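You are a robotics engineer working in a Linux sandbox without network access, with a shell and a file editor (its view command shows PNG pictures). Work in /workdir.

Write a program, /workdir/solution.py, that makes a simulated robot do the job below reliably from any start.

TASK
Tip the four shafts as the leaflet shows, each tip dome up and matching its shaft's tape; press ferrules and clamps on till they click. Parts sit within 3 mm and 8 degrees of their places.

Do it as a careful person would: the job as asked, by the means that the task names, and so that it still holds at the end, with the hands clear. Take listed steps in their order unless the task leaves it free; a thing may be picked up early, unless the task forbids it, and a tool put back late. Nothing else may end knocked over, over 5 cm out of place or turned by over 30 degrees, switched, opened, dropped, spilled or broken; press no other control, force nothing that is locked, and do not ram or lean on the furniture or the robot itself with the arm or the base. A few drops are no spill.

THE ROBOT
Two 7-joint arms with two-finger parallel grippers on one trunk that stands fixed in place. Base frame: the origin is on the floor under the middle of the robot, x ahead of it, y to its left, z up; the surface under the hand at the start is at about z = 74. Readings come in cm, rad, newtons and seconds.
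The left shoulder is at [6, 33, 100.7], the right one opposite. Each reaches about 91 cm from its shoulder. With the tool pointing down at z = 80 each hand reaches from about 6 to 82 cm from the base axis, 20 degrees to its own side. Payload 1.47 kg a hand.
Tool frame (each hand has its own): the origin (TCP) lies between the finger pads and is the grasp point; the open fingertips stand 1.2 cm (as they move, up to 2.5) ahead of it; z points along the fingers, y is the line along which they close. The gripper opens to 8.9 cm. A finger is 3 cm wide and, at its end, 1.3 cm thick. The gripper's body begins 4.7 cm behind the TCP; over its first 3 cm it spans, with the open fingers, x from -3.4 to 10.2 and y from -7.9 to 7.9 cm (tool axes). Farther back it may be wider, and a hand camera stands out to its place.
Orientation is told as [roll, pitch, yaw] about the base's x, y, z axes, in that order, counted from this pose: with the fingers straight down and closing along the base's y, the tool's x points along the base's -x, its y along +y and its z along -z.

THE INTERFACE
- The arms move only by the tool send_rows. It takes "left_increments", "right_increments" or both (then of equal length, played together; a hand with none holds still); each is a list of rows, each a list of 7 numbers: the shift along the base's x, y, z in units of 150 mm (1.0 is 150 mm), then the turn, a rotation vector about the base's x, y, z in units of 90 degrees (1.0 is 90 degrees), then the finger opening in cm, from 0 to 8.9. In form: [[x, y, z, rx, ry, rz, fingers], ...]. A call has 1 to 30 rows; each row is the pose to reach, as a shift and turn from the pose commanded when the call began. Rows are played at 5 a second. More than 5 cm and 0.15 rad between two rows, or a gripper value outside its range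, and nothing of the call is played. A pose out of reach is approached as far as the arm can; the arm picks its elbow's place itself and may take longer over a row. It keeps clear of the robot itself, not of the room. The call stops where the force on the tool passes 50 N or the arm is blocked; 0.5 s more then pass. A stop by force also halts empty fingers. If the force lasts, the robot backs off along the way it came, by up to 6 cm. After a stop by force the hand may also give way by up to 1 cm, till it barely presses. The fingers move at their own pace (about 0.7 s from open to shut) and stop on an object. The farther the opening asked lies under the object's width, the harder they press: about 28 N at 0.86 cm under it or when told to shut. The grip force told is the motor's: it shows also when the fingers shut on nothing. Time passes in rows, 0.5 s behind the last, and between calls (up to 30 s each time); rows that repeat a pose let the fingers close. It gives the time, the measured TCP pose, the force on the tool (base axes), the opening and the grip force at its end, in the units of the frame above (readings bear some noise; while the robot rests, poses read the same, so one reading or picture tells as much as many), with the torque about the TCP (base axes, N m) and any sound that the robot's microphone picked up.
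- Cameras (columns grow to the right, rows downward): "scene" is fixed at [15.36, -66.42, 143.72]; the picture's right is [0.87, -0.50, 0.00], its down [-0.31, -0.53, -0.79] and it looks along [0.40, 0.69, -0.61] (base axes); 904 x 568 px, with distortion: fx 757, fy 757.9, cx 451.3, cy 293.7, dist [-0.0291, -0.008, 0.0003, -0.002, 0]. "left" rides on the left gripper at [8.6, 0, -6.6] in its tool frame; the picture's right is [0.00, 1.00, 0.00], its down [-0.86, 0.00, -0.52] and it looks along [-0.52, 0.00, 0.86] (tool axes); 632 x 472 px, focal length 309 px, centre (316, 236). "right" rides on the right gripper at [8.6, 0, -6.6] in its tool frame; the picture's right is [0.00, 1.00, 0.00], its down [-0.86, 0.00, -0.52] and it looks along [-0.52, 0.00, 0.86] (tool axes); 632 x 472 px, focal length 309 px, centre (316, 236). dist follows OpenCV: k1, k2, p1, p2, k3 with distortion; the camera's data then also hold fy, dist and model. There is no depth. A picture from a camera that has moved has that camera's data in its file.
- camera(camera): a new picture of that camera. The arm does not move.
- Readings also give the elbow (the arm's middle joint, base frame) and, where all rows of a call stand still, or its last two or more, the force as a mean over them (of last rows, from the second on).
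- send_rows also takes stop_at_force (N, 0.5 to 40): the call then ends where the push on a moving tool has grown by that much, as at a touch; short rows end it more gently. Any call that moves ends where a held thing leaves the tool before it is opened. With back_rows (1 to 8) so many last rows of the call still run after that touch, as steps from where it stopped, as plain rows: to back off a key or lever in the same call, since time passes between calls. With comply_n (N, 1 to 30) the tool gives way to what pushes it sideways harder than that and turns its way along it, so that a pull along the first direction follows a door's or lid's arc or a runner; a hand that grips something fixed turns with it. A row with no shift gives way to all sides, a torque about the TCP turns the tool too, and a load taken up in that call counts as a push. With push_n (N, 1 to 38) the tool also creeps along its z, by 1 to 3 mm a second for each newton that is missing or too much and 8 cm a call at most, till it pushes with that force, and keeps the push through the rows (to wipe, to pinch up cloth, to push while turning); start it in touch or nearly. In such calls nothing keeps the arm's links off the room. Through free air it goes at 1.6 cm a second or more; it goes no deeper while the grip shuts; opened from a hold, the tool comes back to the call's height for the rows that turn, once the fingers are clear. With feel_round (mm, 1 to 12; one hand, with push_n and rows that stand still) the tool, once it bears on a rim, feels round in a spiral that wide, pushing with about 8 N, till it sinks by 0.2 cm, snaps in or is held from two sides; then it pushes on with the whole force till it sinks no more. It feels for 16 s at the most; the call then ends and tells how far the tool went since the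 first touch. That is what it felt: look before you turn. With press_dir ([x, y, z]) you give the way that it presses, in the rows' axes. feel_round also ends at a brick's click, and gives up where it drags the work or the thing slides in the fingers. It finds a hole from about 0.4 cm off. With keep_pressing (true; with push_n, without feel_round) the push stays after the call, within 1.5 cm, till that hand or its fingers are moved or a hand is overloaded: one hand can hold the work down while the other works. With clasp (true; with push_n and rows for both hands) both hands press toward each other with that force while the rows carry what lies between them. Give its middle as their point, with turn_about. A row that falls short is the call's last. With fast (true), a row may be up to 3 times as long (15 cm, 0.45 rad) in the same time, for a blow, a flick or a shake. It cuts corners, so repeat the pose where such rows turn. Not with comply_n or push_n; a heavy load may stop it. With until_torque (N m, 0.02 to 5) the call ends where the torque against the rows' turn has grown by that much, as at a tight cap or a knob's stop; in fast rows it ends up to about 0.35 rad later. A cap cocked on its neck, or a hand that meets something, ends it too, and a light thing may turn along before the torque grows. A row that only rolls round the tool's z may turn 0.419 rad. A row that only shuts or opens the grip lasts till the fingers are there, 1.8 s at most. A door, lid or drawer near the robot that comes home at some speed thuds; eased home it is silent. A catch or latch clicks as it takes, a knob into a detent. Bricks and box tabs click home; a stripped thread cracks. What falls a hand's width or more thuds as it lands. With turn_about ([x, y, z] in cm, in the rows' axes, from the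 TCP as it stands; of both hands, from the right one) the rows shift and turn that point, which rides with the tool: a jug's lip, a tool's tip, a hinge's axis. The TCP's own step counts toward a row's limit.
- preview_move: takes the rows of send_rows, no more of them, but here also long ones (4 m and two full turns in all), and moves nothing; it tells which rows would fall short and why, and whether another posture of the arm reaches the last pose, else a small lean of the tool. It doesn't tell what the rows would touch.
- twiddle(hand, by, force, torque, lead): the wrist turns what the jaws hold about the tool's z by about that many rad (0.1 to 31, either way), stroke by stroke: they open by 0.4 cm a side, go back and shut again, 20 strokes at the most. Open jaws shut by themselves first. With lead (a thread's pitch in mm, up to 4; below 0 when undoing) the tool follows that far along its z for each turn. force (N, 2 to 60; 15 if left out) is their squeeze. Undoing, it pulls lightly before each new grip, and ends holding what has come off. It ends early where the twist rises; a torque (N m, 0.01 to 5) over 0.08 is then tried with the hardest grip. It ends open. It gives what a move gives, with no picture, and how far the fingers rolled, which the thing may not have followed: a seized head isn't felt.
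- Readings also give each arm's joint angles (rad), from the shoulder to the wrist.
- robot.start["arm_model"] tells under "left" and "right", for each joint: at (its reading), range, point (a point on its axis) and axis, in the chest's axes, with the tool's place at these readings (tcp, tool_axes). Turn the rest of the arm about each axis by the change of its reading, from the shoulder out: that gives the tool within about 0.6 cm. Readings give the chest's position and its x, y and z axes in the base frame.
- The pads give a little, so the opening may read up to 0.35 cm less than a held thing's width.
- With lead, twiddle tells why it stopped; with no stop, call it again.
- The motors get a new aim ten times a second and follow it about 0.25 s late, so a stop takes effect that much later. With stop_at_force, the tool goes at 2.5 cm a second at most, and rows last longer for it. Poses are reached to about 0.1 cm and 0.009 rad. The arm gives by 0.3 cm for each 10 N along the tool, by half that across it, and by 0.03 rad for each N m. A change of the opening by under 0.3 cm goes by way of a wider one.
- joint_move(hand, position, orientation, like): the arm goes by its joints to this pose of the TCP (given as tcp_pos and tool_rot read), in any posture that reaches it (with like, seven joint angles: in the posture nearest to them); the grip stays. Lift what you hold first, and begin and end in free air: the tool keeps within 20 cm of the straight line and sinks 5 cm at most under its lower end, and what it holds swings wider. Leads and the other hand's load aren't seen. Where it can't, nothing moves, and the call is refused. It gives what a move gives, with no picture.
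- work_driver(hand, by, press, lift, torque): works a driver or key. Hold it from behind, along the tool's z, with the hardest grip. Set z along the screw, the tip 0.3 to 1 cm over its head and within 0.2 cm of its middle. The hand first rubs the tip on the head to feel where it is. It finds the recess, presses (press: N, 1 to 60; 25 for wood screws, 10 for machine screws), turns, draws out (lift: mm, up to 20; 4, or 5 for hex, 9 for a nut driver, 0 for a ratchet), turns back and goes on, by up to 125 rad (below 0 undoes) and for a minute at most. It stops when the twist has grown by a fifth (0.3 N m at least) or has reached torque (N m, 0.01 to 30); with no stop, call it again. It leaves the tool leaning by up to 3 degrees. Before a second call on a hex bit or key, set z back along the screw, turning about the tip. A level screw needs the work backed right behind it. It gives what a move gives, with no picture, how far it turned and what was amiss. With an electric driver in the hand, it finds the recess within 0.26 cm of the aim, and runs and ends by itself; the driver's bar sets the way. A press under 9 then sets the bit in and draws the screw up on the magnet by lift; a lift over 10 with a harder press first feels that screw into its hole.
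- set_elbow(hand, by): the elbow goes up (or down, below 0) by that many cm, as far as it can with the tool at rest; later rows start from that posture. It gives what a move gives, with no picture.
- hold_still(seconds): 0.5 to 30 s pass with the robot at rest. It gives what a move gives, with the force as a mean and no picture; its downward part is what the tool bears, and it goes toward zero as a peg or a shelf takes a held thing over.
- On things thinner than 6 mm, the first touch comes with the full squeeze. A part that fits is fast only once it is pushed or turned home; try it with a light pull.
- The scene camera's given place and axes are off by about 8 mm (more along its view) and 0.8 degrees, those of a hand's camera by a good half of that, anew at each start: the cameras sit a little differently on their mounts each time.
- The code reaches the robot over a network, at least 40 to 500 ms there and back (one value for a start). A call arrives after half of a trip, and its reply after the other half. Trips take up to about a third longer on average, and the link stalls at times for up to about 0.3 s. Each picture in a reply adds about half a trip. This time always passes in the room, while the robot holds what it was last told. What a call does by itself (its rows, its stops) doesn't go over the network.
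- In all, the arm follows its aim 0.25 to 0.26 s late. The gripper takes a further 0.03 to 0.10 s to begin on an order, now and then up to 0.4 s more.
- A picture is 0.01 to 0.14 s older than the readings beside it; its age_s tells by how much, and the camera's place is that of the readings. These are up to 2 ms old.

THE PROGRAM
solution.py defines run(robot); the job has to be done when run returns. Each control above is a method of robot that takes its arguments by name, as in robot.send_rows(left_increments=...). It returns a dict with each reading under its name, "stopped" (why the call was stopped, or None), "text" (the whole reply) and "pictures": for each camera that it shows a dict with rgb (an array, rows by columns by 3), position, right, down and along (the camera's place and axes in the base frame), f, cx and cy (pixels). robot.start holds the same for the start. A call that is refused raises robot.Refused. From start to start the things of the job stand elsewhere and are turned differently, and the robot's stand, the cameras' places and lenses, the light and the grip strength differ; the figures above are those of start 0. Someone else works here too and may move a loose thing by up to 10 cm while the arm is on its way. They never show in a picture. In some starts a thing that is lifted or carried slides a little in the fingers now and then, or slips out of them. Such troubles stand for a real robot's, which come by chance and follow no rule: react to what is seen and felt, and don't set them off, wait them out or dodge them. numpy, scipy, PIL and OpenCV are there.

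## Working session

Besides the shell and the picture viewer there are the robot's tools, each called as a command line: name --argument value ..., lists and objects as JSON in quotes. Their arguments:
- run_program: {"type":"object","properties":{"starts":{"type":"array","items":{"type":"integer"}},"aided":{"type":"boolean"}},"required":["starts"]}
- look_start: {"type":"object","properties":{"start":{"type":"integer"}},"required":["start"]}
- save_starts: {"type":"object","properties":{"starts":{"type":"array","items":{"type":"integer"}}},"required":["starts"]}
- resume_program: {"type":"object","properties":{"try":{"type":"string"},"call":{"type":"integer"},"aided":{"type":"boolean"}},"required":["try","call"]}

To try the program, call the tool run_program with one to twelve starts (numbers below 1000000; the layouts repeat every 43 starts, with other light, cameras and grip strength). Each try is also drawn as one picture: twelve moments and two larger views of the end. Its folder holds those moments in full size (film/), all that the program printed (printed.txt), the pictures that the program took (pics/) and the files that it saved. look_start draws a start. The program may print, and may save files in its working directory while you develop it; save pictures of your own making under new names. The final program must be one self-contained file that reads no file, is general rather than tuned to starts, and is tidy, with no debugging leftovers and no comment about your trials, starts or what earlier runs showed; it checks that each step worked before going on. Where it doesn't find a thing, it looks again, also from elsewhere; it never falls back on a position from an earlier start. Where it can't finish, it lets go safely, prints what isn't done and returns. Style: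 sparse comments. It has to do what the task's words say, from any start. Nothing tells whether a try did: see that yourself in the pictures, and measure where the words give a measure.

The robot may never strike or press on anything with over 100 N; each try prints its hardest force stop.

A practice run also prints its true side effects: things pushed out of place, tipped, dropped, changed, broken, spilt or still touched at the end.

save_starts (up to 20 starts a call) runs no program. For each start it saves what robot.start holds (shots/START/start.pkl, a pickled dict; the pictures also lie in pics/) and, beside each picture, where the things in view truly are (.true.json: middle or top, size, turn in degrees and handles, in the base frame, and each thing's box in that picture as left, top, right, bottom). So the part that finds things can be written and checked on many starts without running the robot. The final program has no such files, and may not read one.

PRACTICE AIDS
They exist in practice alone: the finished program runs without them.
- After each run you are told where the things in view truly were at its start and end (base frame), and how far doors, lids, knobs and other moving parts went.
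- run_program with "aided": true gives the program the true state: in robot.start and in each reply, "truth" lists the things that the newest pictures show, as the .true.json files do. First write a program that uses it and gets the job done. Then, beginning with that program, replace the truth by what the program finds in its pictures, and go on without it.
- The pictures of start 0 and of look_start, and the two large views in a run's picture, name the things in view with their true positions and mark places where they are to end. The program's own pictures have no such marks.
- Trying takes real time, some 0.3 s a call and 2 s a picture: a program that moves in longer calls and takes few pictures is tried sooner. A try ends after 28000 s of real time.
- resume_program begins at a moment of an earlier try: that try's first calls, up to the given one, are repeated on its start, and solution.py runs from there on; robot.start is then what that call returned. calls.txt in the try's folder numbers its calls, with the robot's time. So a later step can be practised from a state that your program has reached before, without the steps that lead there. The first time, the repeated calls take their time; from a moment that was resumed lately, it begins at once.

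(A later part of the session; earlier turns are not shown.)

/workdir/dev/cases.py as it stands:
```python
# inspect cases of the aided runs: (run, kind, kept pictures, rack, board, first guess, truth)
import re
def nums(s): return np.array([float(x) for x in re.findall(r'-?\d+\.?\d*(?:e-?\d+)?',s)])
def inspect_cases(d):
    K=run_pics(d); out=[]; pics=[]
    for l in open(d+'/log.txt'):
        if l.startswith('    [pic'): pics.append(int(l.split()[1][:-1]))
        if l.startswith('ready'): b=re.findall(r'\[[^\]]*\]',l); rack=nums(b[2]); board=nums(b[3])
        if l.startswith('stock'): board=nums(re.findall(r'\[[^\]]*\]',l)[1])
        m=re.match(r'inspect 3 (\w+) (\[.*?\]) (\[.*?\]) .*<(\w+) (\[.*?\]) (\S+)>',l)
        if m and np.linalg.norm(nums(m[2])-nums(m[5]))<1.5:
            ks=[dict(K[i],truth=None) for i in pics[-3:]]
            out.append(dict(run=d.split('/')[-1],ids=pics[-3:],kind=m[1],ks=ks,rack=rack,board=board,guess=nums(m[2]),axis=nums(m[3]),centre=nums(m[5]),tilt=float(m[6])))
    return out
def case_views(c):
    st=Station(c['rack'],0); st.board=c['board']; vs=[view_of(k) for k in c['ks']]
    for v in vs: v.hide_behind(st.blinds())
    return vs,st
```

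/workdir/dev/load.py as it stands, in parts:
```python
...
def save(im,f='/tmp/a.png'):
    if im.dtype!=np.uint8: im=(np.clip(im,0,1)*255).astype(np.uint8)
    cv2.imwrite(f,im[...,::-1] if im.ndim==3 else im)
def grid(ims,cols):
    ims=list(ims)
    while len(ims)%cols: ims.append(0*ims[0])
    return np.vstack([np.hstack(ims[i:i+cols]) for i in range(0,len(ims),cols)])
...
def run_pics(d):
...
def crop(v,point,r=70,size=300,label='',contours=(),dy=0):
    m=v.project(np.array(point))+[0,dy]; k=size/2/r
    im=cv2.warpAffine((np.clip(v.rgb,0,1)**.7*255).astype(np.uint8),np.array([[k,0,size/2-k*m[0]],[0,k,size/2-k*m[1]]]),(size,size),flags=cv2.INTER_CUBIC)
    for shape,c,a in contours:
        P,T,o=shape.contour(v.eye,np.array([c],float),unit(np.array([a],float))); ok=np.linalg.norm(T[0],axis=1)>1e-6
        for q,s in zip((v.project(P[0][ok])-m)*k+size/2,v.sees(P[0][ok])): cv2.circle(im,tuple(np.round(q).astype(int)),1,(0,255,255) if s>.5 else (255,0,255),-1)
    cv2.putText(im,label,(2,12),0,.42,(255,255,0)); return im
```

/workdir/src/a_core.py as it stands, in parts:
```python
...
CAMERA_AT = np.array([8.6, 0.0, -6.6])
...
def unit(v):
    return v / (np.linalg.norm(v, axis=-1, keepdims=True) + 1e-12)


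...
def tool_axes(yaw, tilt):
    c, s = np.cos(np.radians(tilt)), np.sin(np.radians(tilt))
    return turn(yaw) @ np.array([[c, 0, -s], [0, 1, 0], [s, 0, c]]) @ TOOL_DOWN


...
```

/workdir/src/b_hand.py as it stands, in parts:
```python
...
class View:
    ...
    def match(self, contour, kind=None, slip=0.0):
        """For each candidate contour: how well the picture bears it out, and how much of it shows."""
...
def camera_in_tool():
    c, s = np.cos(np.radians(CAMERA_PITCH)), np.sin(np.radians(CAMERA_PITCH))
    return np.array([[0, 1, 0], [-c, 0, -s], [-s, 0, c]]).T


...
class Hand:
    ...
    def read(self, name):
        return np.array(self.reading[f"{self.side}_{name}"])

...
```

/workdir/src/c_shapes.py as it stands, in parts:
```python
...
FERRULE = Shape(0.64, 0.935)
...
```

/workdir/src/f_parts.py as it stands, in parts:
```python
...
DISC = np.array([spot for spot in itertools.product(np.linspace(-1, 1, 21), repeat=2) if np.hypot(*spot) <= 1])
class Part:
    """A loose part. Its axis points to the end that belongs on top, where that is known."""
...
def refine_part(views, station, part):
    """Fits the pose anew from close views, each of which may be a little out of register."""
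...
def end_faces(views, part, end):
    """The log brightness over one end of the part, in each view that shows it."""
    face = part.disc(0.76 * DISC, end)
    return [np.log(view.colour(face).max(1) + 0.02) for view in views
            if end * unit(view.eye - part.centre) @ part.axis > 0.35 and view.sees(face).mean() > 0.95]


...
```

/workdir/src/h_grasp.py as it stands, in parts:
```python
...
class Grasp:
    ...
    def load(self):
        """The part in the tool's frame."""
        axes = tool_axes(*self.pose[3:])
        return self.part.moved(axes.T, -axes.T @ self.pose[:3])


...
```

View /tmp/a.png

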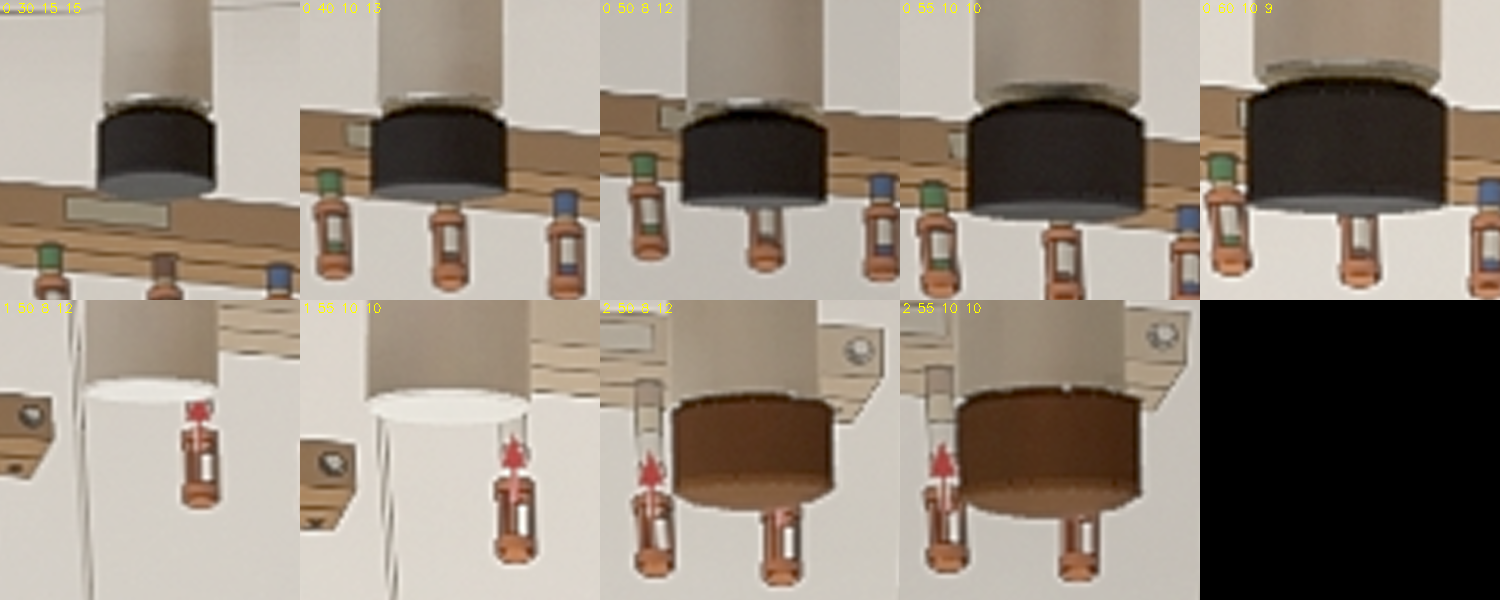

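View /tmp/b.png

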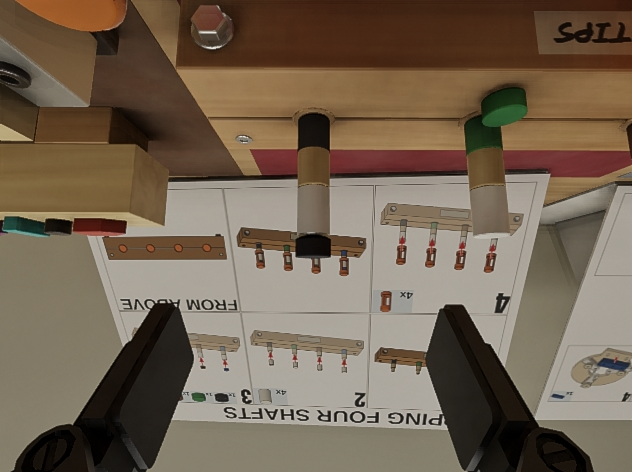

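```bash
cd /workdir; grep -v '^   [a-z]\|\[pic\|rows\|shafts\|load\|colour\|intruder\|preview\|^aim\|CLAMP\|window\|tip on' runs/017_start28/log.txt | cut -c1-215 | head -120
```

```text
untwist [ 1.51  0.33 -0.9   1.48  0.41  1.55 -2.11]
ready right [ 0.    0.23  0.74 -0.57 -0.2   0.16] [1.11 1.12 1.13] 8 [44.4  -0.04 74.  ] 0.47 [31.33 -0.04 74.   -0.12]
stock ['black', 'green', 'brown', 'blue'] 11.4 [31.33 -0.05 74.   -0.12] 8 missing [] 
===== 0 0 55.0
  top votes ferrule [ 0.01 -0.    1.  ] [5.47]
inspect 3 ferrule [34.83 14.68 75.03] [ 0.01 -0.    1.  ] 0 0.68 True <white [34.8, 14.7, 74.9] 0>
plan 0.25 [  34.83   14.68   77.34 -110.      0.  ] [0.   0.   2.41] 2.78
hover [0.04 0.03 0.  ] 0.56 [ 0.04 -0.04 -0.15] <white [34.8, 14.7, 74.9] 0>
  grip 1.27 15.0 [0.3 0.2 0. ] -0.12
===== 0 1 136.3
  top votes ferrule [-0.   -0.01  1.  ] [5.52]
inspect 3 ferrule [26.21 15.61 74.95] [-0.   -0.01  1.  ] 0 0.7 True <white [26.2, 15.7, 74.9] 0>
plan 0.1 [ 26.21  15.61  77.34 -90.     0.  ] [0.   0.   2.41] 2.78
hover [0.08 0.22 0.  ] 0.61 [ 0.06  0.2  -0.07] <white [26.2, 15.7, 74.9] 0>
  grip 1.26 15.5 [-0.1 -1.   0.1] 0.07
===== 0 2 187.7
  top votes ferrule [-0.  0. -1.] [-4.34]
inspect 3 ferrule [20.99 10.51 74.9 ] [ 0. -0.  1.] 0 0.66 True <white [20.9, 10.5, 74.9] 0>
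plan 0.0 [  20.99   10.51   77.34 -180.      0.  ] [0.   0.   2.41] 2.78
hover [0.12 0.01 0.  ] 0.47 [ 0.15  0.06 -0.05] <white [20.9, 10.5, 74.9] 0>
  grip 1.26 15.4 [-0.2  0.4 -0.5] -0.11
===== 0 3 237.1
  top votes ferrule [-0.01 -1.   -0.06] [0.4  5.74]
inspect 3 ferrule [32.01 12.46 74.64] [-0.01 -1.   -0.06] 93 0.72 True <white [31.9, 12.4, 74.6] 90>
plan move False 0.32 [ 32.02  12.75  77.02 -90.85 -10.  ] [-0.7   0.    2.29] gap 0.36 0 [  33.7    -5.22   78.08 -135.    -10.  ] [33.49 -5.43 75.64] [-0.71 -0.71 -0.  ]
hover [0.1  0.11 0.  ] 0.56 [ 0.2   0.04 -0.18] <white [31.9, 12.4, 74.6] 90>
  grip 1.29 16.6 [0.3 0.  0.1] -0.15
  set down True [ 0.02  0.02 -0.13  0.    0.  ]
===== 0 3 289.8
  top votes ferrule [ 0.69  0.72 -0.  ] [-6.    3.66]
inspect 3 ferrule [33.43 -5.53 75.54] [-0.69 -0.72  0.  ] 90 0.49 True <white [33.3, -5.5, 75.6] 90>
  top votes ferrule [ 0.7   0.72 -0.  ] [-6.    3.95]
inspect 4 ferrule [33.4  -5.51 75.56] [-0.7  -0.72  0.  ] 90 0.52 True <white [33.3, -5.5, 75.6] 90>
  top votes ferrule [0.7  0.71 0.  ] [-6.    4.01]
inspect 5 ferrule [33.4  -5.51 75.56] [-0.7  -0.71 -0.  ] 90 0.53 True <white [33.3, -5.5, 75.6] 90>
untwist [-0.71 -0.2   1.38  2.52  0.82  0.79  1.08]
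plan move True 1.51 [32.7  -6.23 77.77 45.58 15.  ] [-0.4   0.    2.39] gap 0.05 -76.1 [  32.16    6.72   77.57 -225.    -61.1 ] [33.5   5.37 75.94] [0. 0. 1.]
hover [-0.1   0.09  0.  ] 0.39 [-0.13 -0.02 -0.02] <white [33.3, -5.5, 75.6] 90>
  grip 1.28 15.2 [-1.4  0.3  2.3] -0.06
  set down True [-0.02 -0.03  0.    0.    0.  ]
===== 0 3 366.8
  top votes ferrule [-0.01 -0.    1.  ] [-6.]
inspect 3 ferrule [33.33  5.52 75.97] [ 0.01  0.   -1.  ] 179 0.52 True <white [33.3, 5.6, 75.9] 180>
  top votes ferrule [ 0.01  0.   -1.  ] [6.]
inspect 4 ferrule [33.38  5.55 75.92] [ 0.01  0.   -1.  ] 179 0.53 True <white [33.3, 5.6, 75.9] 180>
  top votes ferrule [ 0.01  0.   -1.  ] [6.]
inspect 5 ferrule [33.39  5.55 75.88] [ 0.01  0.   -1.  ] 179 0.55 True <white [33.3, 5.6, 75.9] 180>
plan move True 0.72 [ 31.97   6.37  78.03 -30.    25.  ] [-0.6  -0.    2.59] gap 0.14 -80.0 [ 32.17   3.66  77.77 -75.   -55.  ] [31.7   5.38 75.64] [-0.26  0.97 -0.  ]
hover [-0.23  0.19  0.  ] 0.5 [ 0.04  0.09 -0.21] <white [33.3, 5.6, 75.9] 180>
  grip 1.27 15.9 [ 0.4 -0.6  0.8] 0.02
  set down True [-0.02  0.02  0.12  0.    0.  ]
===== 0 3 430.8
  top votes ferrule [ 0.21 -0.98 -0.04] [-6.  6.]
inspect 3 ferrule [31.77  5.35 75.52] [ 0.21 -0.98 -0.04] 93 0.53 True <white [31.7, 5.4, 75.6] 90>
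  top votes ferrule [ 0.21 -0.98 -0.04] [-6.  6.]
inspect 4 ferrule [31.77  5.34 75.52] [ 0.21 -0.98 -0.04] 92 0.53 True <white [31.7, 5.4, 75.6] 90>
  top votes ferrule [ 0.24 -0.97 -0.  ] [-6.  6.]
inspect 5 ferrule [31.77  5.31 75.55] [ 0.24 -0.97 -0.  ] 90 0.55 True <white [31.7, 5.4, 75.6] 90>
plan move True 0.94 [ 32.11   3.94  77.81 -76.26 -45.  ] [-0.6   0.    2.59] gap 0.08 76.15 [ 32.19   6.69  77.97 -45.    31.15] [33.5   5.37 75.94] [0. 0. 1.]
hover [0.07 0.08 0.  ] 0.53 [ 0.09  0.01 -0.13] <white [31.7, 5.4, 75.6] 90>
  grip 1.29 16.3 [0.8 0.2 2.3] 0.05
  set down True [ 0.02  0.02 -0.04  0.    0.  ]
===== 0 3 491.0
  top votes ferrule [ 0.    0.02 -1.  ] [6.]
inspect 3 ferrule [33.28  5.59 75.85] [ 0.    0.02 -1.  ] 179 0.51 True <white [33.2, 5.6, 75.9] 180>
  top votes ferrule [ 0.01  0.02 -1.  ] [6.]
inspect 4 ferrule [33.28  5.6  75.87] [ 0.01  0.02 -1.  ] 179 0.52 True <white [33.2, 5.6, 75.9] 180>
  top votes ferrule [-0.01 -0.02  1.  ] [-6.]
inspect 5 ferrule [33.29  5.61 75.87] [ 0.01  0.02 -1.  ] 179 0.54 True <white [33.2, 5.6, 75.9] 180>
plan move True 0.66 [ 32.13   6.77  78.03 -45.    25.  ] [-0.6   0.    2.59] gap 0.14 -80.0 [ 32.17   3.66  77.77 -75.   -55.  ] [31.7   5.38 75.64] [-0.26  0.97 -0.  ]
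hover [-0.01  0.05  0.  ] 0.56 [ 0.07  0.07 -0.1 ] <white [33.2, 5.6, 75.9] 180>
  grip 1.29 16.7 [-0.1  0.1  0.6] -0.06
  set down True [-0.01 -0.   -0.05  0.    0.  ]
===== 0 3 556.2
  top votes ferrule [ 0.24 -0.97 -0.  ] [-6.  6.]
inspect 3 ferrule [31.76  5.05 75.52] [ 0.24 -0.97 -0.  ] 90 0.54 True <white [31.8, 5.1, 75.6] 90>
  top votes ferrule [ 0.25 -0.97  0.  ] [-6.  6.]
inspect 4 ferrule [31.8   5.06 75.59] [ 0.25 -0.97  0.  ] 90 0.56 True <white [31.8, 5.1, 75.6] 90>
plan move True 1.22 [ 32.15   3.69  77.85 -75.76 -45.  ] [-0.6   0.    2.59] gap 0.08 75.94 [ 32.2    6.68  77.98 -45.    30.94] [33.5   5.37 75.94] [0. 0. 1.]
hover [-0.02  0.02  0.  ] 0.53 [-0.04  0.03 -0.09] <white [31.8, 5.1, 75.6] 90>
  grip 1.27 15.8 [0.2 0.2 0.2] 0.13
  set down True [ 0.01 -0.01  0.01  0.    0.  ]
===== 0 3 618.2
  top votes ferrule [ 0.  0. -1.] [6.]
inspect 3 ferrule [33.4   5.44 75.78] [ 0.  0. -1.] 180 0.49 True <white [33.3, 5.5, 75.9] 180>
  top votes ferrule [-0.01 -0.01  1.  ] [-6.]
inspect 4 ferrule [33.36  5.51 75.84] [ 0.01  0.01 -1.  ] 179 0.51 True <white [33.3, 5.5, 75.9] 180>
  top votes ferrule [-0.01 -0.01  1.  ] [-6.]
inspect 5 ferrule [33.35  5.52 75.87] [ 0.01  0.01 -1.  ] 179 0.52 True <white [33.3, 5.5, 75.9] 180>
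plan move True 0.68 [ 32.19   6.68  78.03 -45.    25.  ] [-0.6   0.    2.59] gap 0.14 -80.0 [ 32.17   3.66  77.77 -75.   -55.  ] [31.7   5.38 75.64] [-0.26  0.97 -0.  ]
hover [-0.01  0.11  0.  ] 0.58 [0.11 0.07 0.01] <white [33.3, 5.5, 75.9] 180>
  grip 1.24 16.1 [-1.2  0.3  0.5] 0.03
  set down True [ 0.02 -0.   -0.16  0.    0.  ]
===== 0 3 683.8
  top votes ferrule [-0.26  0.97  0.02] [-6.    2.73]
inspect 3 ferrule [31.87  5.24 75.63] [ 0.26 -0.97 -0.02] 91 0.51 True <white [31.8, 5.2, 75.6] 90>
  top votes ferrule [ 0.24 -0.97 -0.02] [-6.  6.]
inspect 4 ferrule [31.81  5.19 75.61] [ 0.24 -0.97 -0.02] 91 0.5 True <white [31.8, 5.2, 75.6] 90>
  top votes ferrule [-0.26  0.97  0.  ] [-6.  6.]
inspect 5 ferrule [31.84  5.2  75.59] [-0.26  0.97  0.  ] 90 0.53 True <white [31.8, 5.2, 75.6] 90>
plan move True 0.79 [ 31.58   6.17  77.8  -74.99  15.  ] [-0.4   0.    2.39] gap 0.05 -75.86 [  32.16    6.71   77.58 -225.    -60.86] [33.5   5.37 75.94] [0. 0. 1.]
hover [-0.06  0.16  0.  ] 0.37 [-0.03  0.15 -0.07] <white [31.8, 5.2, 75.6] 90>
  grip 1.28 15.6 [-0.4 -0.4 -0.6] -0.03
  set down True [-0.03  0.01  0.11  0.    0.  ]
===== 0 3 748.7
  top votes ferrule [-0.01 -0.01  1.  ] [5.35]
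inspect 3 ferrule [33.3   5.6  75.82] [-0.01 -0.01  1.  ] 1 0.53 True <white [33.2, 5.6, 75.9] 0>
  top votes ferrule [ 0.02  0.03 -1.  ] [-5.08]
inspect 4 ferrule [33.27  5.63 75.85] [-0.02 -0.03  1.  ] 2 0.52 True <white [33.2, 5.6, 75.9] 0>
  top votes ferrule [ 0.01  0.02 -1.  ] [-5.36]
inspect 5 ferrule [33.31  5.59 75.81] [-0.01 -0.02  1.  ] 1 0.54 True <white [33.2, 5.6, 75.9] 0>
plan 0.25 [ 33.31   5.59  78.34 -50.     0.  ] [0.   0.   2.41] 2.78
hover [0.02 0.23 0.  ] 0.41 [ 0.26  0.16 -0.12] <white [33.2, 5.6, 75.9] 0>
  grip 1.28 15.9 [ 0.3  0.4 -1.1] -0.09
===== 1 0 811.7
  top votes black [-0.57 -0.02 -0.82] [-3.01]
inspect 3 black [27.46  5.43 75.67] [0.57 0.02 0.82] 35 0.67 True <black [27.4, 5.4, 75.7] 36>
plan move True 1.19 [  28.55    5.47   78.07 -177.94   -5.  ] [-1.3  0.   2.3] gap 0.45 -34.54 [  33.05    5.37   77.94 -180.    -39.54] [33.5   5.37 75.34] [0. 0. 1.]
hover [ 0.09 -0.04  0.  ] 0.52 [ 0.1  -0.01 -0.03] <black [27.4, 5.4, 75.7] 36>
  grip 1.32 14.8 [-0.6 -0.5  0.2] 0.06
```

```bash
cd /workdir; cat > /tmp/d3.py <<'E'
exec(open('/workdir/dev/load.py').read()); exec(open('/workdir/dev/cases.py').read())
C=[c for c in inspect_cases('/workdir/runs/017_start28') if c['kind']=='ferrule' and c['tilt']>10]
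ims=[]
for c in C[:6]:
    vs,st=case_views(c)
    for v in vs: 
        ims.append(crop(v,c['guess'],40,250,str(c['ids'])+str(c['tilt']),[(FERRULE,c['guess'],c['axis'])] if 0 else []))
save(grid(ims,6))
E
python3 /tmp/d3.py
```

```text
(no output)
```

View /tmp/a.png

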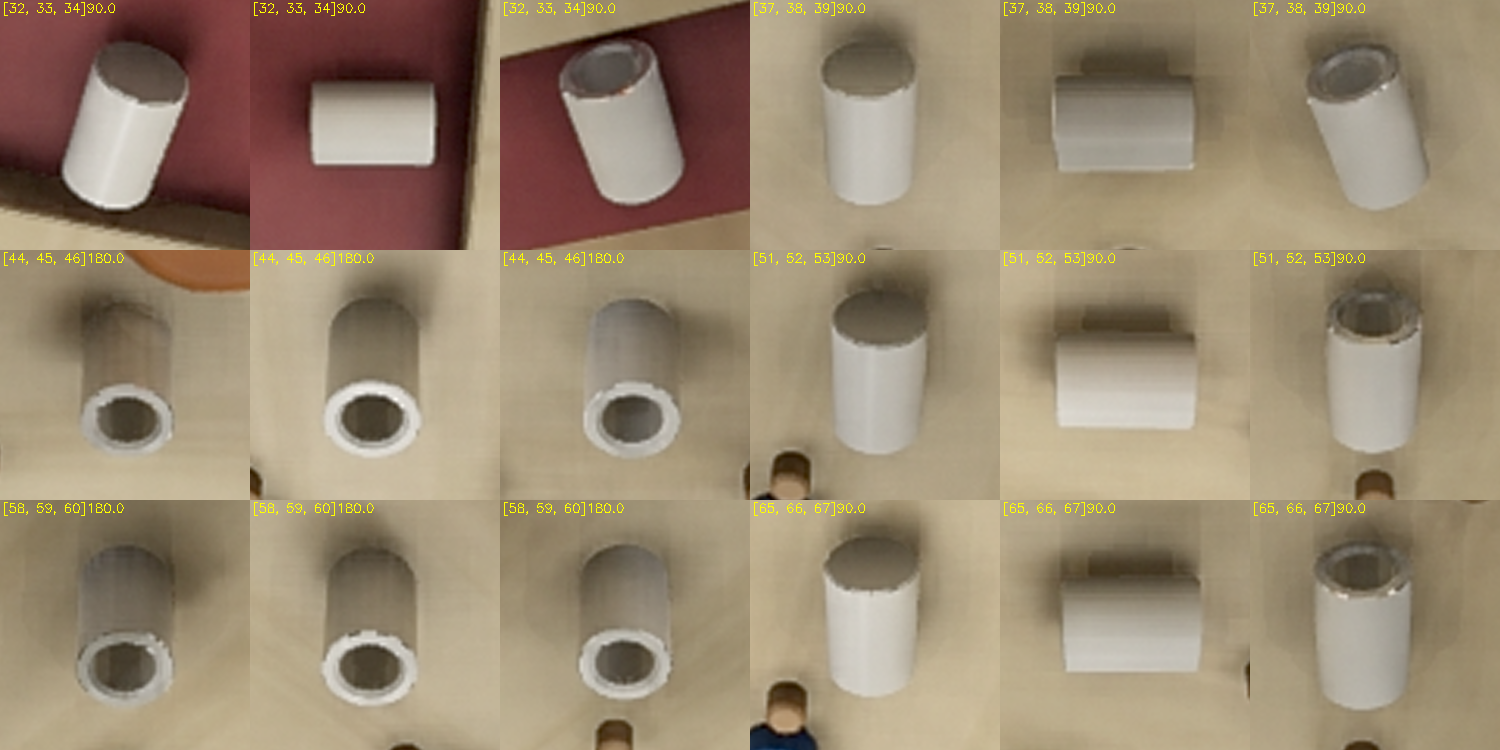

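```bash
cd /workdir; cat > /tmp/d4.py <<'E'
exec(open('/workdir/dev/load.py').read()); exec(open('/workdir/dev/cases.py').read())
import os
if not os.path.exists('/tmp/F.pkl'):
    F=[]
    for d in sorted(glob.glob('/workdir/runs/01[4-7]_*')):
        for c in inspect_cases(d):
            if c['kind'] in ('ferrule','clamp') and c['tilt']<3 and len([f for f in F if f['kind']==c['kind'] and f['tilt']<3 and f['run']==c['run']])>=2: continue
            if c['kind'] not in ('ferrule','clamp'): continue
            vs,st=case_views(c); p=refine_part(vs,st,Part(c['kind'],c['guess'],unit(c['axis']),0))
            F.append(dict(run=c['run'],ids=c['ids'],kind=c['kind'],tilt=c['tilt'],score=p.score,faces=[end_faces(vs,p,e) for e in (1,-1)],axis=p.axis))
    pickle.dump(F,open('/tmp/F.pkl','wb'))
F=pickle.load(open('/tmp/F.pkl','rb'))
T1=np.column_stack([DISC,np.ones(len(DISC))])
def rough(f): r=f-T1@np.linalg.lstsq(T1,f,rcond=None)[0]; return np.median(np.abs(r-np.median(r)))
for f in sorted(F,key=lambda f:(f['kind'],f['tilt'])):
    print(f['run'],f['ids'][0],f['kind'],f['tilt'],round(f['score'],2),[np.round([100*rough(x) for x in e],1) for e in f['faces']])
E
OMP_NUM_THREADS=1 python3 /tmp/d4.py
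```

```text
Traceback (most recent call last):
  File "/tmp/d4.py", line 6, in <module>
    for c in inspect_cases(d):
             ~~~~~~~~~~~~~^^^
  File "<string>", line 5, in inspect_cases
  File "<string>", line 49, in run_pics
FileNotFoundError: [Errno 2] No such file or directory: '/workdir/runs/014_start3/kept.pkl'
```

```bash
cd /workdir; sed -i 's/01\[4-7\]/01[5-7]/' /tmp/d4.py; OMP_NUM_THREADS=1 python3 /tmp/d4.py
```

```text
Traceback (most recent call last):
  File "/tmp/d4.py", line 6, in <module>
    for c in inspect_cases(d):
             ~~~~~~~~~~~~~^^^
  File "<string>", line 5, in inspect_cases
  File "<string>", line 49, in run_pics
FileNotFoundError: [Errno 2] No such file or directory: '/workdir/runs/016_start13/kept.pkl'
```

```bash
cd /workdir; sed -i 's/01\[5-7\]/01[57]/' /tmp/d4.py; OMP_NUM_THREADS=1 python3 /tmp/d4.py
```

```text
015_start27 43 clamp 0.0 0.52 [array([], dtype=float64), array([1.4, 0.5, 0.7])]
015_start27 173 clamp 0.0 0.53 [array([0.6, 1.6, 0.9]), array([], dtype=float64)]
015_start3 105 clamp 0.0 0.47 [array([0.8, 0.5, 0.5]), array([], dtype=float64)]
015_start3 115 clamp 0.0 0.51 [array([], dtype=float64), array([0.9, 0.6, 0.7])]
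015_start4 285 clamp 0.0 0.46 [array([0.8, 0.9, 0.9]), array([], dtype=float64)]
015_start4 330 clamp 0.0 0.52 [array([0.5, 0.5, 0.9]), array([], dtype=float64)]
015_start8 117 clamp 0.0 0.5 [array([0.8, 0.3, 0.6]), array([], dtype=float64)]
015_start8 127 clamp 0.0 0.54 [array([0.6, 0.2, 0.5]), array([], dtype=float64)]
017_start13 130 clamp 0.0 0.49 [array([0.4, 0.6, 0.6]), array([], dtype=float64)]
017_start13 140 clamp 0.0 0.51 [array([1.6, 1. , 1.7]), array([], dtype=float64)]
017_start14 59 clamp 0.0 0.48 [array([0.8, 2.7, 0.7]), array([], dtype=float64)]
017_start14 96 clamp 0.0 0.48 [array([0.9, 0.3, 0.5]), array([], dtype=float64)]
017_start17 83 clamp 0.0 0.5 [array([0.5, 1. , 0.5]), array([], dtype=float64)]
017_start17 93 clamp 0.0 0.52 [array([1. , 1.6, 0.3]), array([], dtype=float64)]
017_start28 130 clamp 0.0 0.52 [array([0.9, 0.5, 0.8]), array([], dtype=float64)]
017_start28 145 clamp 0.0 0.53 [array([0.7, 1. , 2. ]), array([], dtype=float64)]
017_start28 140 clamp 33.0 0.58 [array([0.8, 1.6]), array([], dtype=float64)]
015_start4 319 clamp 39.0 0.34 [array([], dtype=float64), array([11.5,  4.9, 25.6])]
015_start4 340 clamp 39.0 0.57 [array([0.8, 0.6]), array([], dtype=float64)]
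015_start8 151 clamp 39.0 0.55 [array([0.5, 0.6]), array([], dtype=float64)]
017_start28 170 clamp 89.0 0.54 [array([4.4]), array([15.3])]
015_start3 157 clamp 90.0 0.52 [array([3.4]), array([14.3])]
017_start28 165 clamp 90.0 0.55 [array([2.1]), array([14.7])]
017_start28 175 clamp 90.0 0.55 [array([3.2]), array([7.7])]
015_start27 14 ferrule 0.0 0.7 [array([], dtype=float64), array([0.4, 0.7, 0.2])]
015_start27 28 ferrule 0.0 0.71 [array([0.2, 0.4, 0.8]), array([], dtype=float64)]
015_start3 14 ferrule 0.0 0.56 [array([], dtype=float64), array([0.3, 0.5, 1.2])]
015_start3 42 ferrule 0.0 0.63 [array([0.5, 0.4, 0.7]), array([], dtype=float64)]
015_start4 14 ferrule 0.0 0.59 [array([], dtype=float64), array([0.3, 0.5, 0.3])]
015_start4 20 ferrule 0.0 0.5 [array([], dtype=float64), array([0.5, 0.3, 0.3])]
015_start8 14 ferrule 0.0 0.51 [array([], dtype=float64), array([0.3, 0.4, 0.4])]
015_start8 20 ferrule 0.0 0.5 [array([0.4, 0.2, 0.4]), array([], dtype=float64)]
017_start13 14 ferrule 0.0 0.84 [array([], dtype=float64), array([0.4, 0.4, 0.5])]
017_start13 17 ferrule 0.0 0.87 [array([0.4, 0.3, 0.4]), array([], dtype=float64)]
017_start14 14 ferrule 0.0 0.63 [array([], dtype=float64), array([1.1, 0.9, 1. ])]
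017_start14 20 ferrule 0.0 0.44 [array([], dtype=float64), array([0.8, 0.4, 0.6])]
017_start17 25 ferrule 0.0 0.63 [array([], dtype=float64), array([0.6, 1. , 0.9])]
017_start17 31 ferrule 0.0 0.53 [array([], dtype=float64), array([0.4, 0.6, 0.3])]
017_start28 14 ferrule 0.0 0.68 [array([0.3, 0.7, 0.5]), array([], dtype=float64)]
017_start28 20 ferrule 0.0 0.7 [array([0.5, 0.2, 0.3]), array([], dtype=float64)]
017_start13 71 ferrule 89.0 0.73 [array([1.4]), array([21.4])]
015_start27 40 ferrule 90.0 0.72 [array([], dtype=float64), array([6.8])]
015_start27 48 ferrule 90.0 0.72 [array([], dtype=float64), array([7.9])]
015_start27 60 ferrule 90.0 0.68 [array([2.3]), array([11.5])]
015_start27 72 ferrule 90.0 0.72 [array([8.4]), array([2.1])]
015_start27 84 ferrule 90.0 0.71 [array([1.7]), array([7.7])]
015_start27 97 ferrule 90.0 0.71 [array([1.6]), array([10.2])]
015_start27 110 ferrule 90.0 0.71 [array([8.]), array([1.6])]
015_start27 115 ferrule 90.0 0.72 [array([20.2]), array([], dtype=float64)]
015_start8 32 ferrule 90.0 0.61 [array([], dtype=float64), array([], dtype=float64)]
015_start8 46 ferrule 90.0 0.63 [array([], dtype=float64), array([12.9])]
015_start8 51 ferrule 90.0 0.45 [array([13.6]), array([1.1])]
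017_start13 66 ferrule 90.0 0.71 [array([17.2]), array([1.6])]
017_start13 82 ferrule 90.0 0.72 [array([9.4]), array([1.1])]
017_start13 87 ferrule 90.0 0.71 [array([20.4]), array([1.1])]
017_start28 32 ferrule 90.0 0.72 [array([6.7]), array([2.1])]
017_start28 37 ferrule 90.0 0.49 [array([1.2]), array([6.2])]
017_start28 51 ferrule 90.0 0.54 [array([1.]), array([14.])]
017_start28 65 ferrule 90.0 0.54 [array([1.1]), array([12.3])]
017_start28 78 ferrule 90.0 0.51 [array([3.4]), array([1.6])]
017_start28 44 ferrule 180.0 0.52 [array([32. , 35.4, 31.1]), array([], dtype=float64)]
017_start28 58 ferrule 180.0 0.51 [array([28. , 30.8, 31. ]), array([], dtype=float64)]
017_start28 71 ferrule 180.0 0.49 [array([], dtype=float64), array([28.2, 30.4, 26.1])]
```

```bash
cd /workdir; cat > /tmp/d5.py <<'E'
import glob,re,numpy as np,collections
def nums(s): return np.array([float(x) for x in re.findall(r'-?\d+\.?\d*(?:e-?\d+)?',s)])
R=collections.defaultdict(list)
for d in sorted(glob.glob('/workdir/runs/017_*')):
    L=open(d+'/log.txt').read().split('\n')
    for n,l in enumerate(L):
        m=re.match(r'inspect (\d) (\w+) (\[.*?\]) (\[.*?\]) (\d+) (\S+) \w+ <(\w+) (\[.*?\]) (\S+)>',l)
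        if m:
            last=not any(x.startswith('inspect %d'%(int(m[1])+1)) for x in L[n+1:n+9])
            ok=np.linalg.norm(nums(m[3])-nums(m[8]))<.6
            k=m[2] if m[2] in('ferrule','clamp') else 'tip'
            if last: R[k,ok].append(float(m[6]))
for k in sorted(R): print(k,np.array(sorted(R[k])))
E
python3 /tmp/d5.py; sed -n 16,40p runs/017_start14/log.txt | cut -c1-150; grep -n "pic 20\]" -A22 runs/017_start14/log.txt | grep -v "pic" | cut -c1-150
```

```text
('clamp', np.True_) [0.48 0.49 0.49 0.5  0.5  0.51 0.51 0.51 0.52 0.52 0.52 0.52 0.53 0.53
 0.54 0.55 0.55 0.55 0.55 0.56 0.58]
('ferrule', np.True_) [0.48 0.52 0.53 0.53 0.54 0.54 0.54 0.55 0.55 0.56 0.59 0.62 0.63 0.63
 0.65 0.66 0.66 0.68 0.68 0.69 0.69 0.69 0.69 0.7  0.7  0.71 0.71 0.72
 0.72 0.73 0.85 0.87]
('tip', np.True_) [0.52 0.52 0.53 0.53 0.54 0.54 0.57 0.59 0.61 0.65 0.66 0.67 0.67 0.69
 0.7  0.71 0.71 0.71 0.74 0.75 0.75]
stock ['black', 'green', 'brown', 'blue'] 11.4 [36.27 -5.03 74.   -0.11] 0 missing [] 
   ferrule [ 53.62 -11.37  74.87] 178 0.75 
   green [ 27.67 -18.82  74.25] 2 0.68 
   clamp [39.63 -5.33 77.15] 0 0.60 
   ferrule [38.18  9.7  74.9 ] 179 0.72 
   clamp [43.95  9.96 76.07] 179 0.58 
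   clamp [44.98 -9.96 76.16] 0 0.57 
   clamp [34.94  2.29 77.21] 0 0.56 
   blue [ 28.   -13.87  74.58] 90 0.63 
   ferrule [26.03 11.09 74.85] 175 0.65 
   black [34.26  7.79 74.2 ] 0 0.58 
   brown [41.11  7.41 74.38] 177 0.57 
   ferrule [39.06  2.48 75.81] 0 0.62 
   ferrule [ 32.2  -24.47  74.81] 93 0.52? 
   ferrule [ 46.22 -23.91  77.53] 88 0.54? 
   ferrule [ 44.13 -23.95  77.68] 100 0.62? 
   black [49.55 18.59 74.45] 96 0.50? 
   black [45.13 13.31 74.7 ] 98 0.53? 
   clamp [44.99 -9.96 76.18] 0 0.57? 
   clamp [43.94  9.96 76.09] 180 0.57? 
   green [ 27.67 -18.82  74.25] 2 0.68? 
   green [ 27.67 -18.82  74.25] 2 0.68? 
   blue [ 27.94 -13.86  74.52] 152 0.52?
===== 0 0 51.0
untwist [ 2.8   0.36 -1.93  2.39  0.69  0.81 -1.16]
63-  top votes ferrule [ 0.    0.02 -1.  ] [-5.26]
64-inspect 3 ferrule [38.98  2.47 75.88] [-0.   -0.02  1.  ] 1 0.44 True <white [39.0, 2.5, 75.9] 0>
66-  top votes ferrule [-0.    0.01 -1.  ] [-5.36]
67-inspect 4 ferrule [38.97  2.46 75.88] [ 0.   -0.01  1.  ] 1 0.46 True <white [39.0, 2.5, 75.9] 0>
69-  top votes ferrule [ 0.01  0.02 -1.  ] [-5.47]
70-inspect 5 ferrule [38.98  2.47 75.88] [-0.01 -0.02  1.  ] 1 0.48 True <white [39.0, 2.5, 75.9] 0>
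71-  colour ferrule 0.27
72-plan 0.06 [  38.98    2.47   78.34 -170.      0.  ] [0.   0.   2.41] 2.78
74-  intruder 0.0
76-hover [ 0.13 -0.11  0.  ] 0.26 [ 0.05 -0.13 -0.14] <white [39.0, 2.5, 75.9] 0>
77-  grip 1.28 14.8 [-0.6  0.  -0.3] -0.03
79-  load ferrule [-0.14  0.01  0.03 -0.61] 0.4
80-  shafts [-0.03  0.06 -0.04] 0.42
81-aim [-0.14 -0.01 -1.33] [49.22 -8.58 84.38] <white [49.5, -8.5, 83.4] 0> [49.43 -8.5  83.33]
82-  rows {'stop_at_force': 4} 199.7 [49.15 -8.48 83.05] [ 0.7  0.  -0.4] ['heard: snap', ' row 10 : asked']
```

```bash
cd /workdir; grep -n "TROUBLE\|REACH" runs/017_start13/log.txt; grep -h "^aim" -B2 runs/017_*/log.txt | grep -A2 "load ferrule" | grep -v "^--" | paste - - - | cut -c1-230; awk '/TROUBLE/{exit} {a[NR]=$0} END{for(i=NR-42;i<=NR;i++) print a[i]}' runs/017_start13/log.txt | cut -c1-220
```

```text
46:REACH no way to grip the ferrule
192:TROUBLE the ferrule did not click
  load ferrule [-0.1   0.02  0.01 -0.16] 0.36	  shafts [-0.02 -0.1   0.  ] 0.44	aim [-0.21 -0.08 -1.21] [ 64.2  -10.6   84.52] <white [64.5, -10.5, 83.4] 0> [ 64.58 -10.56  83.25]
  load ferrule [-0.04  0.    0.01 -0.2 ] 0.37	  shafts [ 0.06  0.11 -0.07] 0.43	aim [-0.2  -0.01 -1.3 ] [64.23 -3.52 84.47] <white [64.5, -3.5, 83.4] 0> [64.66 -3.43 83.27]
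  load ferrule [0.02 0.   0.05 0.54] 0.37	  shafts [-0.13  0.19 -0.14] 0.43	aim [ 0.11 -0.24 -1.87] [64.52  3.23 83.92] <white [64.3, 3.7, 83.8] 0> [64.19  3.88 83.77]
  load ferrule [-0.22 -0.02  0.02 -0.01] 0.28	  shafts [-0.08  0.2  -0.11] 0.44	aim [-0.42 -0.09 -1.5 ] [64.09  3.43 84.28] <white [64.4, 3.6, 83.9] 43> [64.76  3.74 83.43]
  load ferrule [-0.17  0.01 -0.03  0.05] 0.28	  shafts [-0.05  0.2  -0.12] 0.42	aim [-0.25  0.01 -1.4 ] [64.16  3.44 84.34] <white [64.3, 3.4, 83.8] 36> [64.61  3.64 83.32]
  load ferrule [-0.02 -0.01  0.12  0.06] 0.35	  shafts [-0.26  0.11 -0.25] 0.43	aim [-0.05  0.07 -1.45] [64.35  3.49 84.34] <white [64.5, 3.4, 83.3] 0> [64.2   3.49 83.23]
  load ferrule [ 0.04 -0.    0.04  1.09] 0.38	  shafts [-0.26  0.16 -0.19] 0.44	aim [-0.13  0.01 -1.32] [64.34 10.47 84.4 ] <white [64.5, 10.5, 83.3] 0> [64.31 10.61 83.17]
  load ferrule [ 0.05  0.01  0.02 -0.37] 0.47	  shafts [-0.11 -0.04 -0.14] 0.43	aim [ 0.11 -0.05 -1.39] [ 50.27 -15.58  84.37] <white [49.2, -15.5, 83.4] 0> [ 49.09 -15.55  83.28]
  load ferrule [-0.14  0.01  0.03 -0.61] 0.4	  shafts [-0.03  0.06 -0.04] 0.42	aim [-0.14 -0.01 -1.33] [49.22 -8.58 84.38] <white [49.5, -8.5, 83.4] 0> [49.43 -8.5  83.33]
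  load ferrule [-0.07  0.01  0.05 -0.19] 0.4	  shafts [ 0.05 -0.08 -0.05] 0.41	aim [ 0.07 -0.02 -1.35] [49.4  -1.58 84.4 ] <white [49.3, -1.5, 83.3] 0> [49.32 -1.63 83.34]
  load ferrule [0.   0.01 0.06 0.45] 0.45	  shafts [-0.    0.08 -0.19] 0.41	aim [-0.11  0.1  -1.34] [49.72  5.51 84.42] <white [49.5, 5.4, 83.3] 0> [49.46  5.41 83.18]
  load ferrule [-0.11 -0.02 -0.08  0.07] 0.35	  shafts [-0.29  0.09 -0.17] 0.46	aim [-0.19  0.11 -1.48] [63.36 -0.55 84.26] <white [64.6, -0.6, 83.4] 0> [64.31 -0.69 83.34]
  load ferrule [-0.    0.01 -0.01  1.43] 0.34	  shafts [ 0.03 -0.07 -0.1 ] 0.44	aim [-0.08  0.09 -1.41] [63.91  6.45 84.38] <white [64.4, 6.4, 83.4] 0> [64.54  6.18 83.35]
  load ferrule [ 0.18  0.    0.08 -0.01] 0.39	  shafts [ 0.13 -0.04 -0.08] 0.45	aim [ 0.14  0.19 -1.2 ] [64.52 13.53 84.87] <white [64.2, 13.3, 83.2] 1> [64.38 13.11 83.15]
  load ferrule [-0.22  0.01  0.   -0.33] 0.37	  shafts [ 0.07 -0.04 -0.22] 0.45	aim [-0.19 -0.02 -1.41] [64.19 20.34 84.36] <white [64.5, 20.5, 83.5] 1> [64.63 20.31 83.22]
  load ferrule [-0.1  -0.    0.03 -0.41] 0.43	  shafts [ 0.04  0.05 -0.07] 0.45	aim [-0.11 -0.01 -1.45] [ 44.26 -10.54  84.29] <white [44.4, -10.5, 83.5] 0> [ 44.53 -10.48  83.41]
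  load ferrule [0.02 0.01 0.05 1.63] 0.39	  shafts [ 0.01  0.04 -0.17] 0.44	aim [ 0.07  0.01 -1.32] [44.45 -3.54 84.42] <white [44.2, -3.5, 83.4] 0> [44.37 -3.51 83.18]
  load ferrule [ 0.    0.    0.02 -0.21] 0.41	  shafts [-0.05 -0.02 -0.03] 0.45	aim [-0.05  0.03 -1.41] [44.36  3.5  84.36] <white [44.4, 3.4, 83.4] 0> [44.4   3.41 83.42]
  load ferrule [-0.11  0.    0.04 -0.88] 0.43	  shafts [ 0.02  0.01 -0.13] 0.47	aim [-0.1   0.06 -1.37] [44.31 10.51 84.37] <white [44.5, 10.4, 83.4] 0> [44.51 10.42 83.28]
plan move False 0.41 [ 69.53   4.1   77.72 180.    -5.  ] [-1.2   0.    2.69] gap 1.11 0 [ 46.4   14.38  77.72 180.    -5.  ] [45.44 14.38 74.94] [0. 0. 1.]
    [pic 48] [ 69.53   4.1   83.5  180.    -5.  ] [0.232, 0.918, 0.356, 1.119, -0.365, 1.084, 0.609]
  intruder 0.0
    [pic 49] [ 69.53   4.1   79.09 180.    -5.  ] [0.236, 0.976, 0.337, 1.14, -0.375, 1.005, 0.616]
hover [-0.22  0.03  0.  ] 0.54 [-0.09  0.2   0.11] <white [68.6, 4.0, 74.9] 0>
  grip 1.27 13.5 [0.3 0.4 0.1] -0.02
  rows {'stop_at_force': 4} 364.4 [46.45 14.42 77.8 ] [-0.2  0.  -0.2] [' row 8 : asked']
  set down True [-0.02 -0.03  0.08  0.    0.  ]
===== 0 2 369.1
    [pic 50] [ 44.35  14.38  84.06 180.    10.  ] [-0.012, 0.169, 0.44, 2.222, -0.002, 0.925, 0.429]
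    [pic 51] [45.7  15.35 82.77 75.   20.  ] [0.017, 0.213, 0.553, 2.248, -0.576, 0.911, -0.862]
    [pic 52] [ 46.39  13.83  84.06 -30.    10.  ] [-0.887, 0.141, 1.304, 2.459, -0.25, 0.482, -3.051]
  top votes ferrule [ 0.   -0.01  1.  ] [4.85]
inspect 3 ferrule [45.44 14.31 74.9 ] [ 0.   -0.01  1.  ] 0 0.69 True <white [45.5, 14.1, 74.9] 0>
  colour ferrule 0.61
plan 0.06 [45.44 14.31 77.34  0.    0.  ] [0.   0.   2.41] 2.78
    [pic 53] [45.44 14.31 83.38  0.    0.  ] [-0.677, 0.241, 1.129, 2.334, -0.337, 0.731, -2.45]
  intruder 0.0
    [pic 54] [45.44 14.31 78.96  0.    0.  ] [-0.536, 0.372, 0.962, 2.342, -0.525, 0.648, -2.32]
hover [-0.14  0.    0.  ] 0.43 [-0.11  0.2  -0.03] <white [45.5, 14.1, 74.9] 0>
  grip 1.29 13.7 [0.3 0.5 0.9] -0.08
    [pic 55] [64.4   3.47 85.79 -0.08  0.  ] [-0.019, 0.881, 0.778, 1.271, -0.616, 1.225, -2.368]
  load ferrule [0.02 0.   0.05 0.54] 0.37
  shafts [-0.13  0.19 -0.14] 0.43
aim [ 0.11 -0.24 -1.87] [64.52  3.23 83.92] <white [64.3, 3.7, 83.8] 0> [64.19  3.88 83.77]
  rows {'stop_at_force': 4} 409.0 [64.48  3.13 84.54] [ 0.5 -0.1  0.3] [' row 3 : asked']
  rows {'push_n': 12, 'feel_round': 4} 414.0 [64.82  3.44 84.01] [-0.9  1.2  0.7] ['the left tool went since the first touch: [0.2, 0.29, -0.55]', ' row 2 : it sank and bears again, or is held from two sides']
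  rows {'push_n': 16} 415.5 [65.06  3.4  83.52] [ 0.3  3.5 10.4] []
    [pic 56] [64.51  3.52 85.78 -0.08  0.  ] [-0.005, 0.888, 0.759, 1.262, -0.614, 1.216, -2.368]
  load ferrule [-0.22 -0.02  0.02 -0.01] 0.28
  shafts [-0.08  0.2  -0.11] 0.44
aim [-0.42 -0.09 -1.5 ] [64.09  3.43 84.28] <white [64.4, 3.6, 83.9] 43> [64.76  3.74 83.43]
  rows {'stop_at_force': 4} 423.6 [64.09  3.58 83.94] [-0.5 -1.1  1.1] [' row 7 : asked']
  rows {'push_n': 12, 'feel_round': 4} 428.3 [62.99  3.6  82.16] [-0.7 -1.2  0.1] ['the left tool went since the first touch: [-1.02, 0.07, -1.66]', ' row 2 : it sank and bears again, or is held from two sides']
  rows {'push_n': 16} 429.8 [63.08  3.48 82.14] [-6.9  3.4 15.5] []
    [pic 57] [64.41  3.43 85.75 -0.08  0.  ] [-0.003, 0.88, 0.752, 1.276, -0.607, 1.203, -2.367]
  load ferrule [-0.17  0.01 -0.03  0.05] 0.28
  shafts [-0.05  0.2  -0.12] 0.42
aim [-0.25  0.01 -1.4 ] [64.16  3.44 84.34] <white [64.3, 3.4, 83.8] 36> [64.61  3.64 83.32]
  rows {'stop_at_force': 4} 437.8 [64.38  3.15 84.17] [-0.2  0.5  1.3] [' row 7 : asked']
  rows {'push_n': 12, 'feel_round': 4} 443.2 [63.77  3.23 83.33] [-0.5  0.2  1.7] ['the left tool went since the first touch: [-0.63, -0.08, -0.63]', ' row 2 : it sank and bears again, or is held from two sides']
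  rows {'push_n': 16} 444.6 [63.8   3.21 83.32] [-10.2   6.3  17.2] []
```

```bash
cd /workdir; cat > /tmp/d6.py <<'E'
exec(open('/workdir/dev/load.py').read())
for d in sorted(glob.glob('/workdir/runs/017_*')):
    K=run_pics(d); E=[]
    for i,k in enumerate(K):
        p=k['pic']; given=np.array([p[x] for x in ("right","down","along")]).T
        tool=given@camera_in_tool().T; tcp=p['position']-tool@CAMERA_AT
        e=tcp-k['pose'][:3]; r=Rotation.from_matrix(tool@tool_axes(*k['pose'][3:]).T).as_rotvec(degrees=True); E.append([*e,*r])
        if k['load'] and np.linalg.norm(e)>.33:
            t=[t for t in k['truth'] or [] if t['name'].endswith(('cue tip','ferrule','tip clamp'))]
            c=k['pose'][:3]+tool_axes(*k['pose'][3:])@k['load'][1]; t=min(t,key=lambda t:np.linalg.norm(t['centre']-c))
            print(d[-7:],i,k['load'][0],k['pose'],e,r,p.get('age_s'),np.array(t['centre'])-c)
    print(d,np.std(E,0),np.abs(E).max(0))
E
python3 /tmp/d6.py; awk '$2>396 && $2<412' runs/017_start13/calls.txt
```

```text
start13 55 ferrule [64.4   3.47 85.79 -0.08  0.  ] [-0.21  0.4   0.43] [ 0.1  -0.15 -0.11] 0.026 [-0.1   0.23  0.42]
start13 103 black [ 64.35 -10.51  85.81  -0.08   0.  ] [-0.32  0.08  0.18] [-0.12  0.6  -0.7 ] 0.038 [-0.15  0.01  0.19]
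start13 119 brown [64.44  3.48 85.82 -0.08  0.  ] [-0.15  0.41  0.1 ] [ 0.01 -0.66  0.27] 0.028 [0.16 0.12 0.18]
start13 128 blue [65.37 10.5  85.07 -0.08  0.  ] [-0.32  0.21 -0.05] [ 0.   -0.31  0.15] 0.043 [ 0.03 -0.   -0.06]
start13 172 clamp [64.82 10.46 88.55 -0.08  0.  ] [-0.24  0.42  0.06] [-0.26 -0.29 -0.01] 0.029 [-0.32  0.14  0.14]
start13 175 clamp [64.59 10.52 88.3  -0.08  0.  ] [-0.1   0.28  0.2 ] [-0.3  -0.38  0.02] 0.031 [-0.29  0.08  0.8 ]
/workdir/runs/017_start13 [0.16 0.17 0.16 0.34 0.37 0.3 ] [0.52 0.49 0.6  0.89 0.97 1.03]
/workdir/runs/017_start14 [0.09 0.08 0.14 0.24 0.23 0.2 ] [0.23 0.28 0.53 0.51 0.5  0.54]
start17 56 black [64.38 -0.65 85.8   0.07  0.  ] [-0.41  0.07 -0.03] [ 0.11 -0.05 -0.02] 0.099 [-0.38  0.05  0.21]
start17 80 blue [64.41 20.33 85.81  0.07  0.  ] [ 0.21 -0.22  0.18] [-0.08 -0.11  0.48] 0.105 [-0.11 -0.13  0.3 ]
/workdir/runs/017_start17 [0.15 0.12 0.15 0.25 0.34 0.21] [0.41 0.37 0.57 1.   0.97 0.61]
/workdir/runs/017_start28 [0.09 0.09 0.11 0.19 0.19 0.19] [0.28 0.28 0.5  0.54 0.61 0.48]
246 396.4 s send_rows
247 396.5 s camera
248 397.7 s send_rows
249 399.3 s send_rows
250 400.6 s send_rows
251 401.8 s send_rows
252 402.0 s preview_move
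253 404.8 s send_rows
254 405.0 s camera
255 407.7 s send_rows
256 409.0 s send_rows
```

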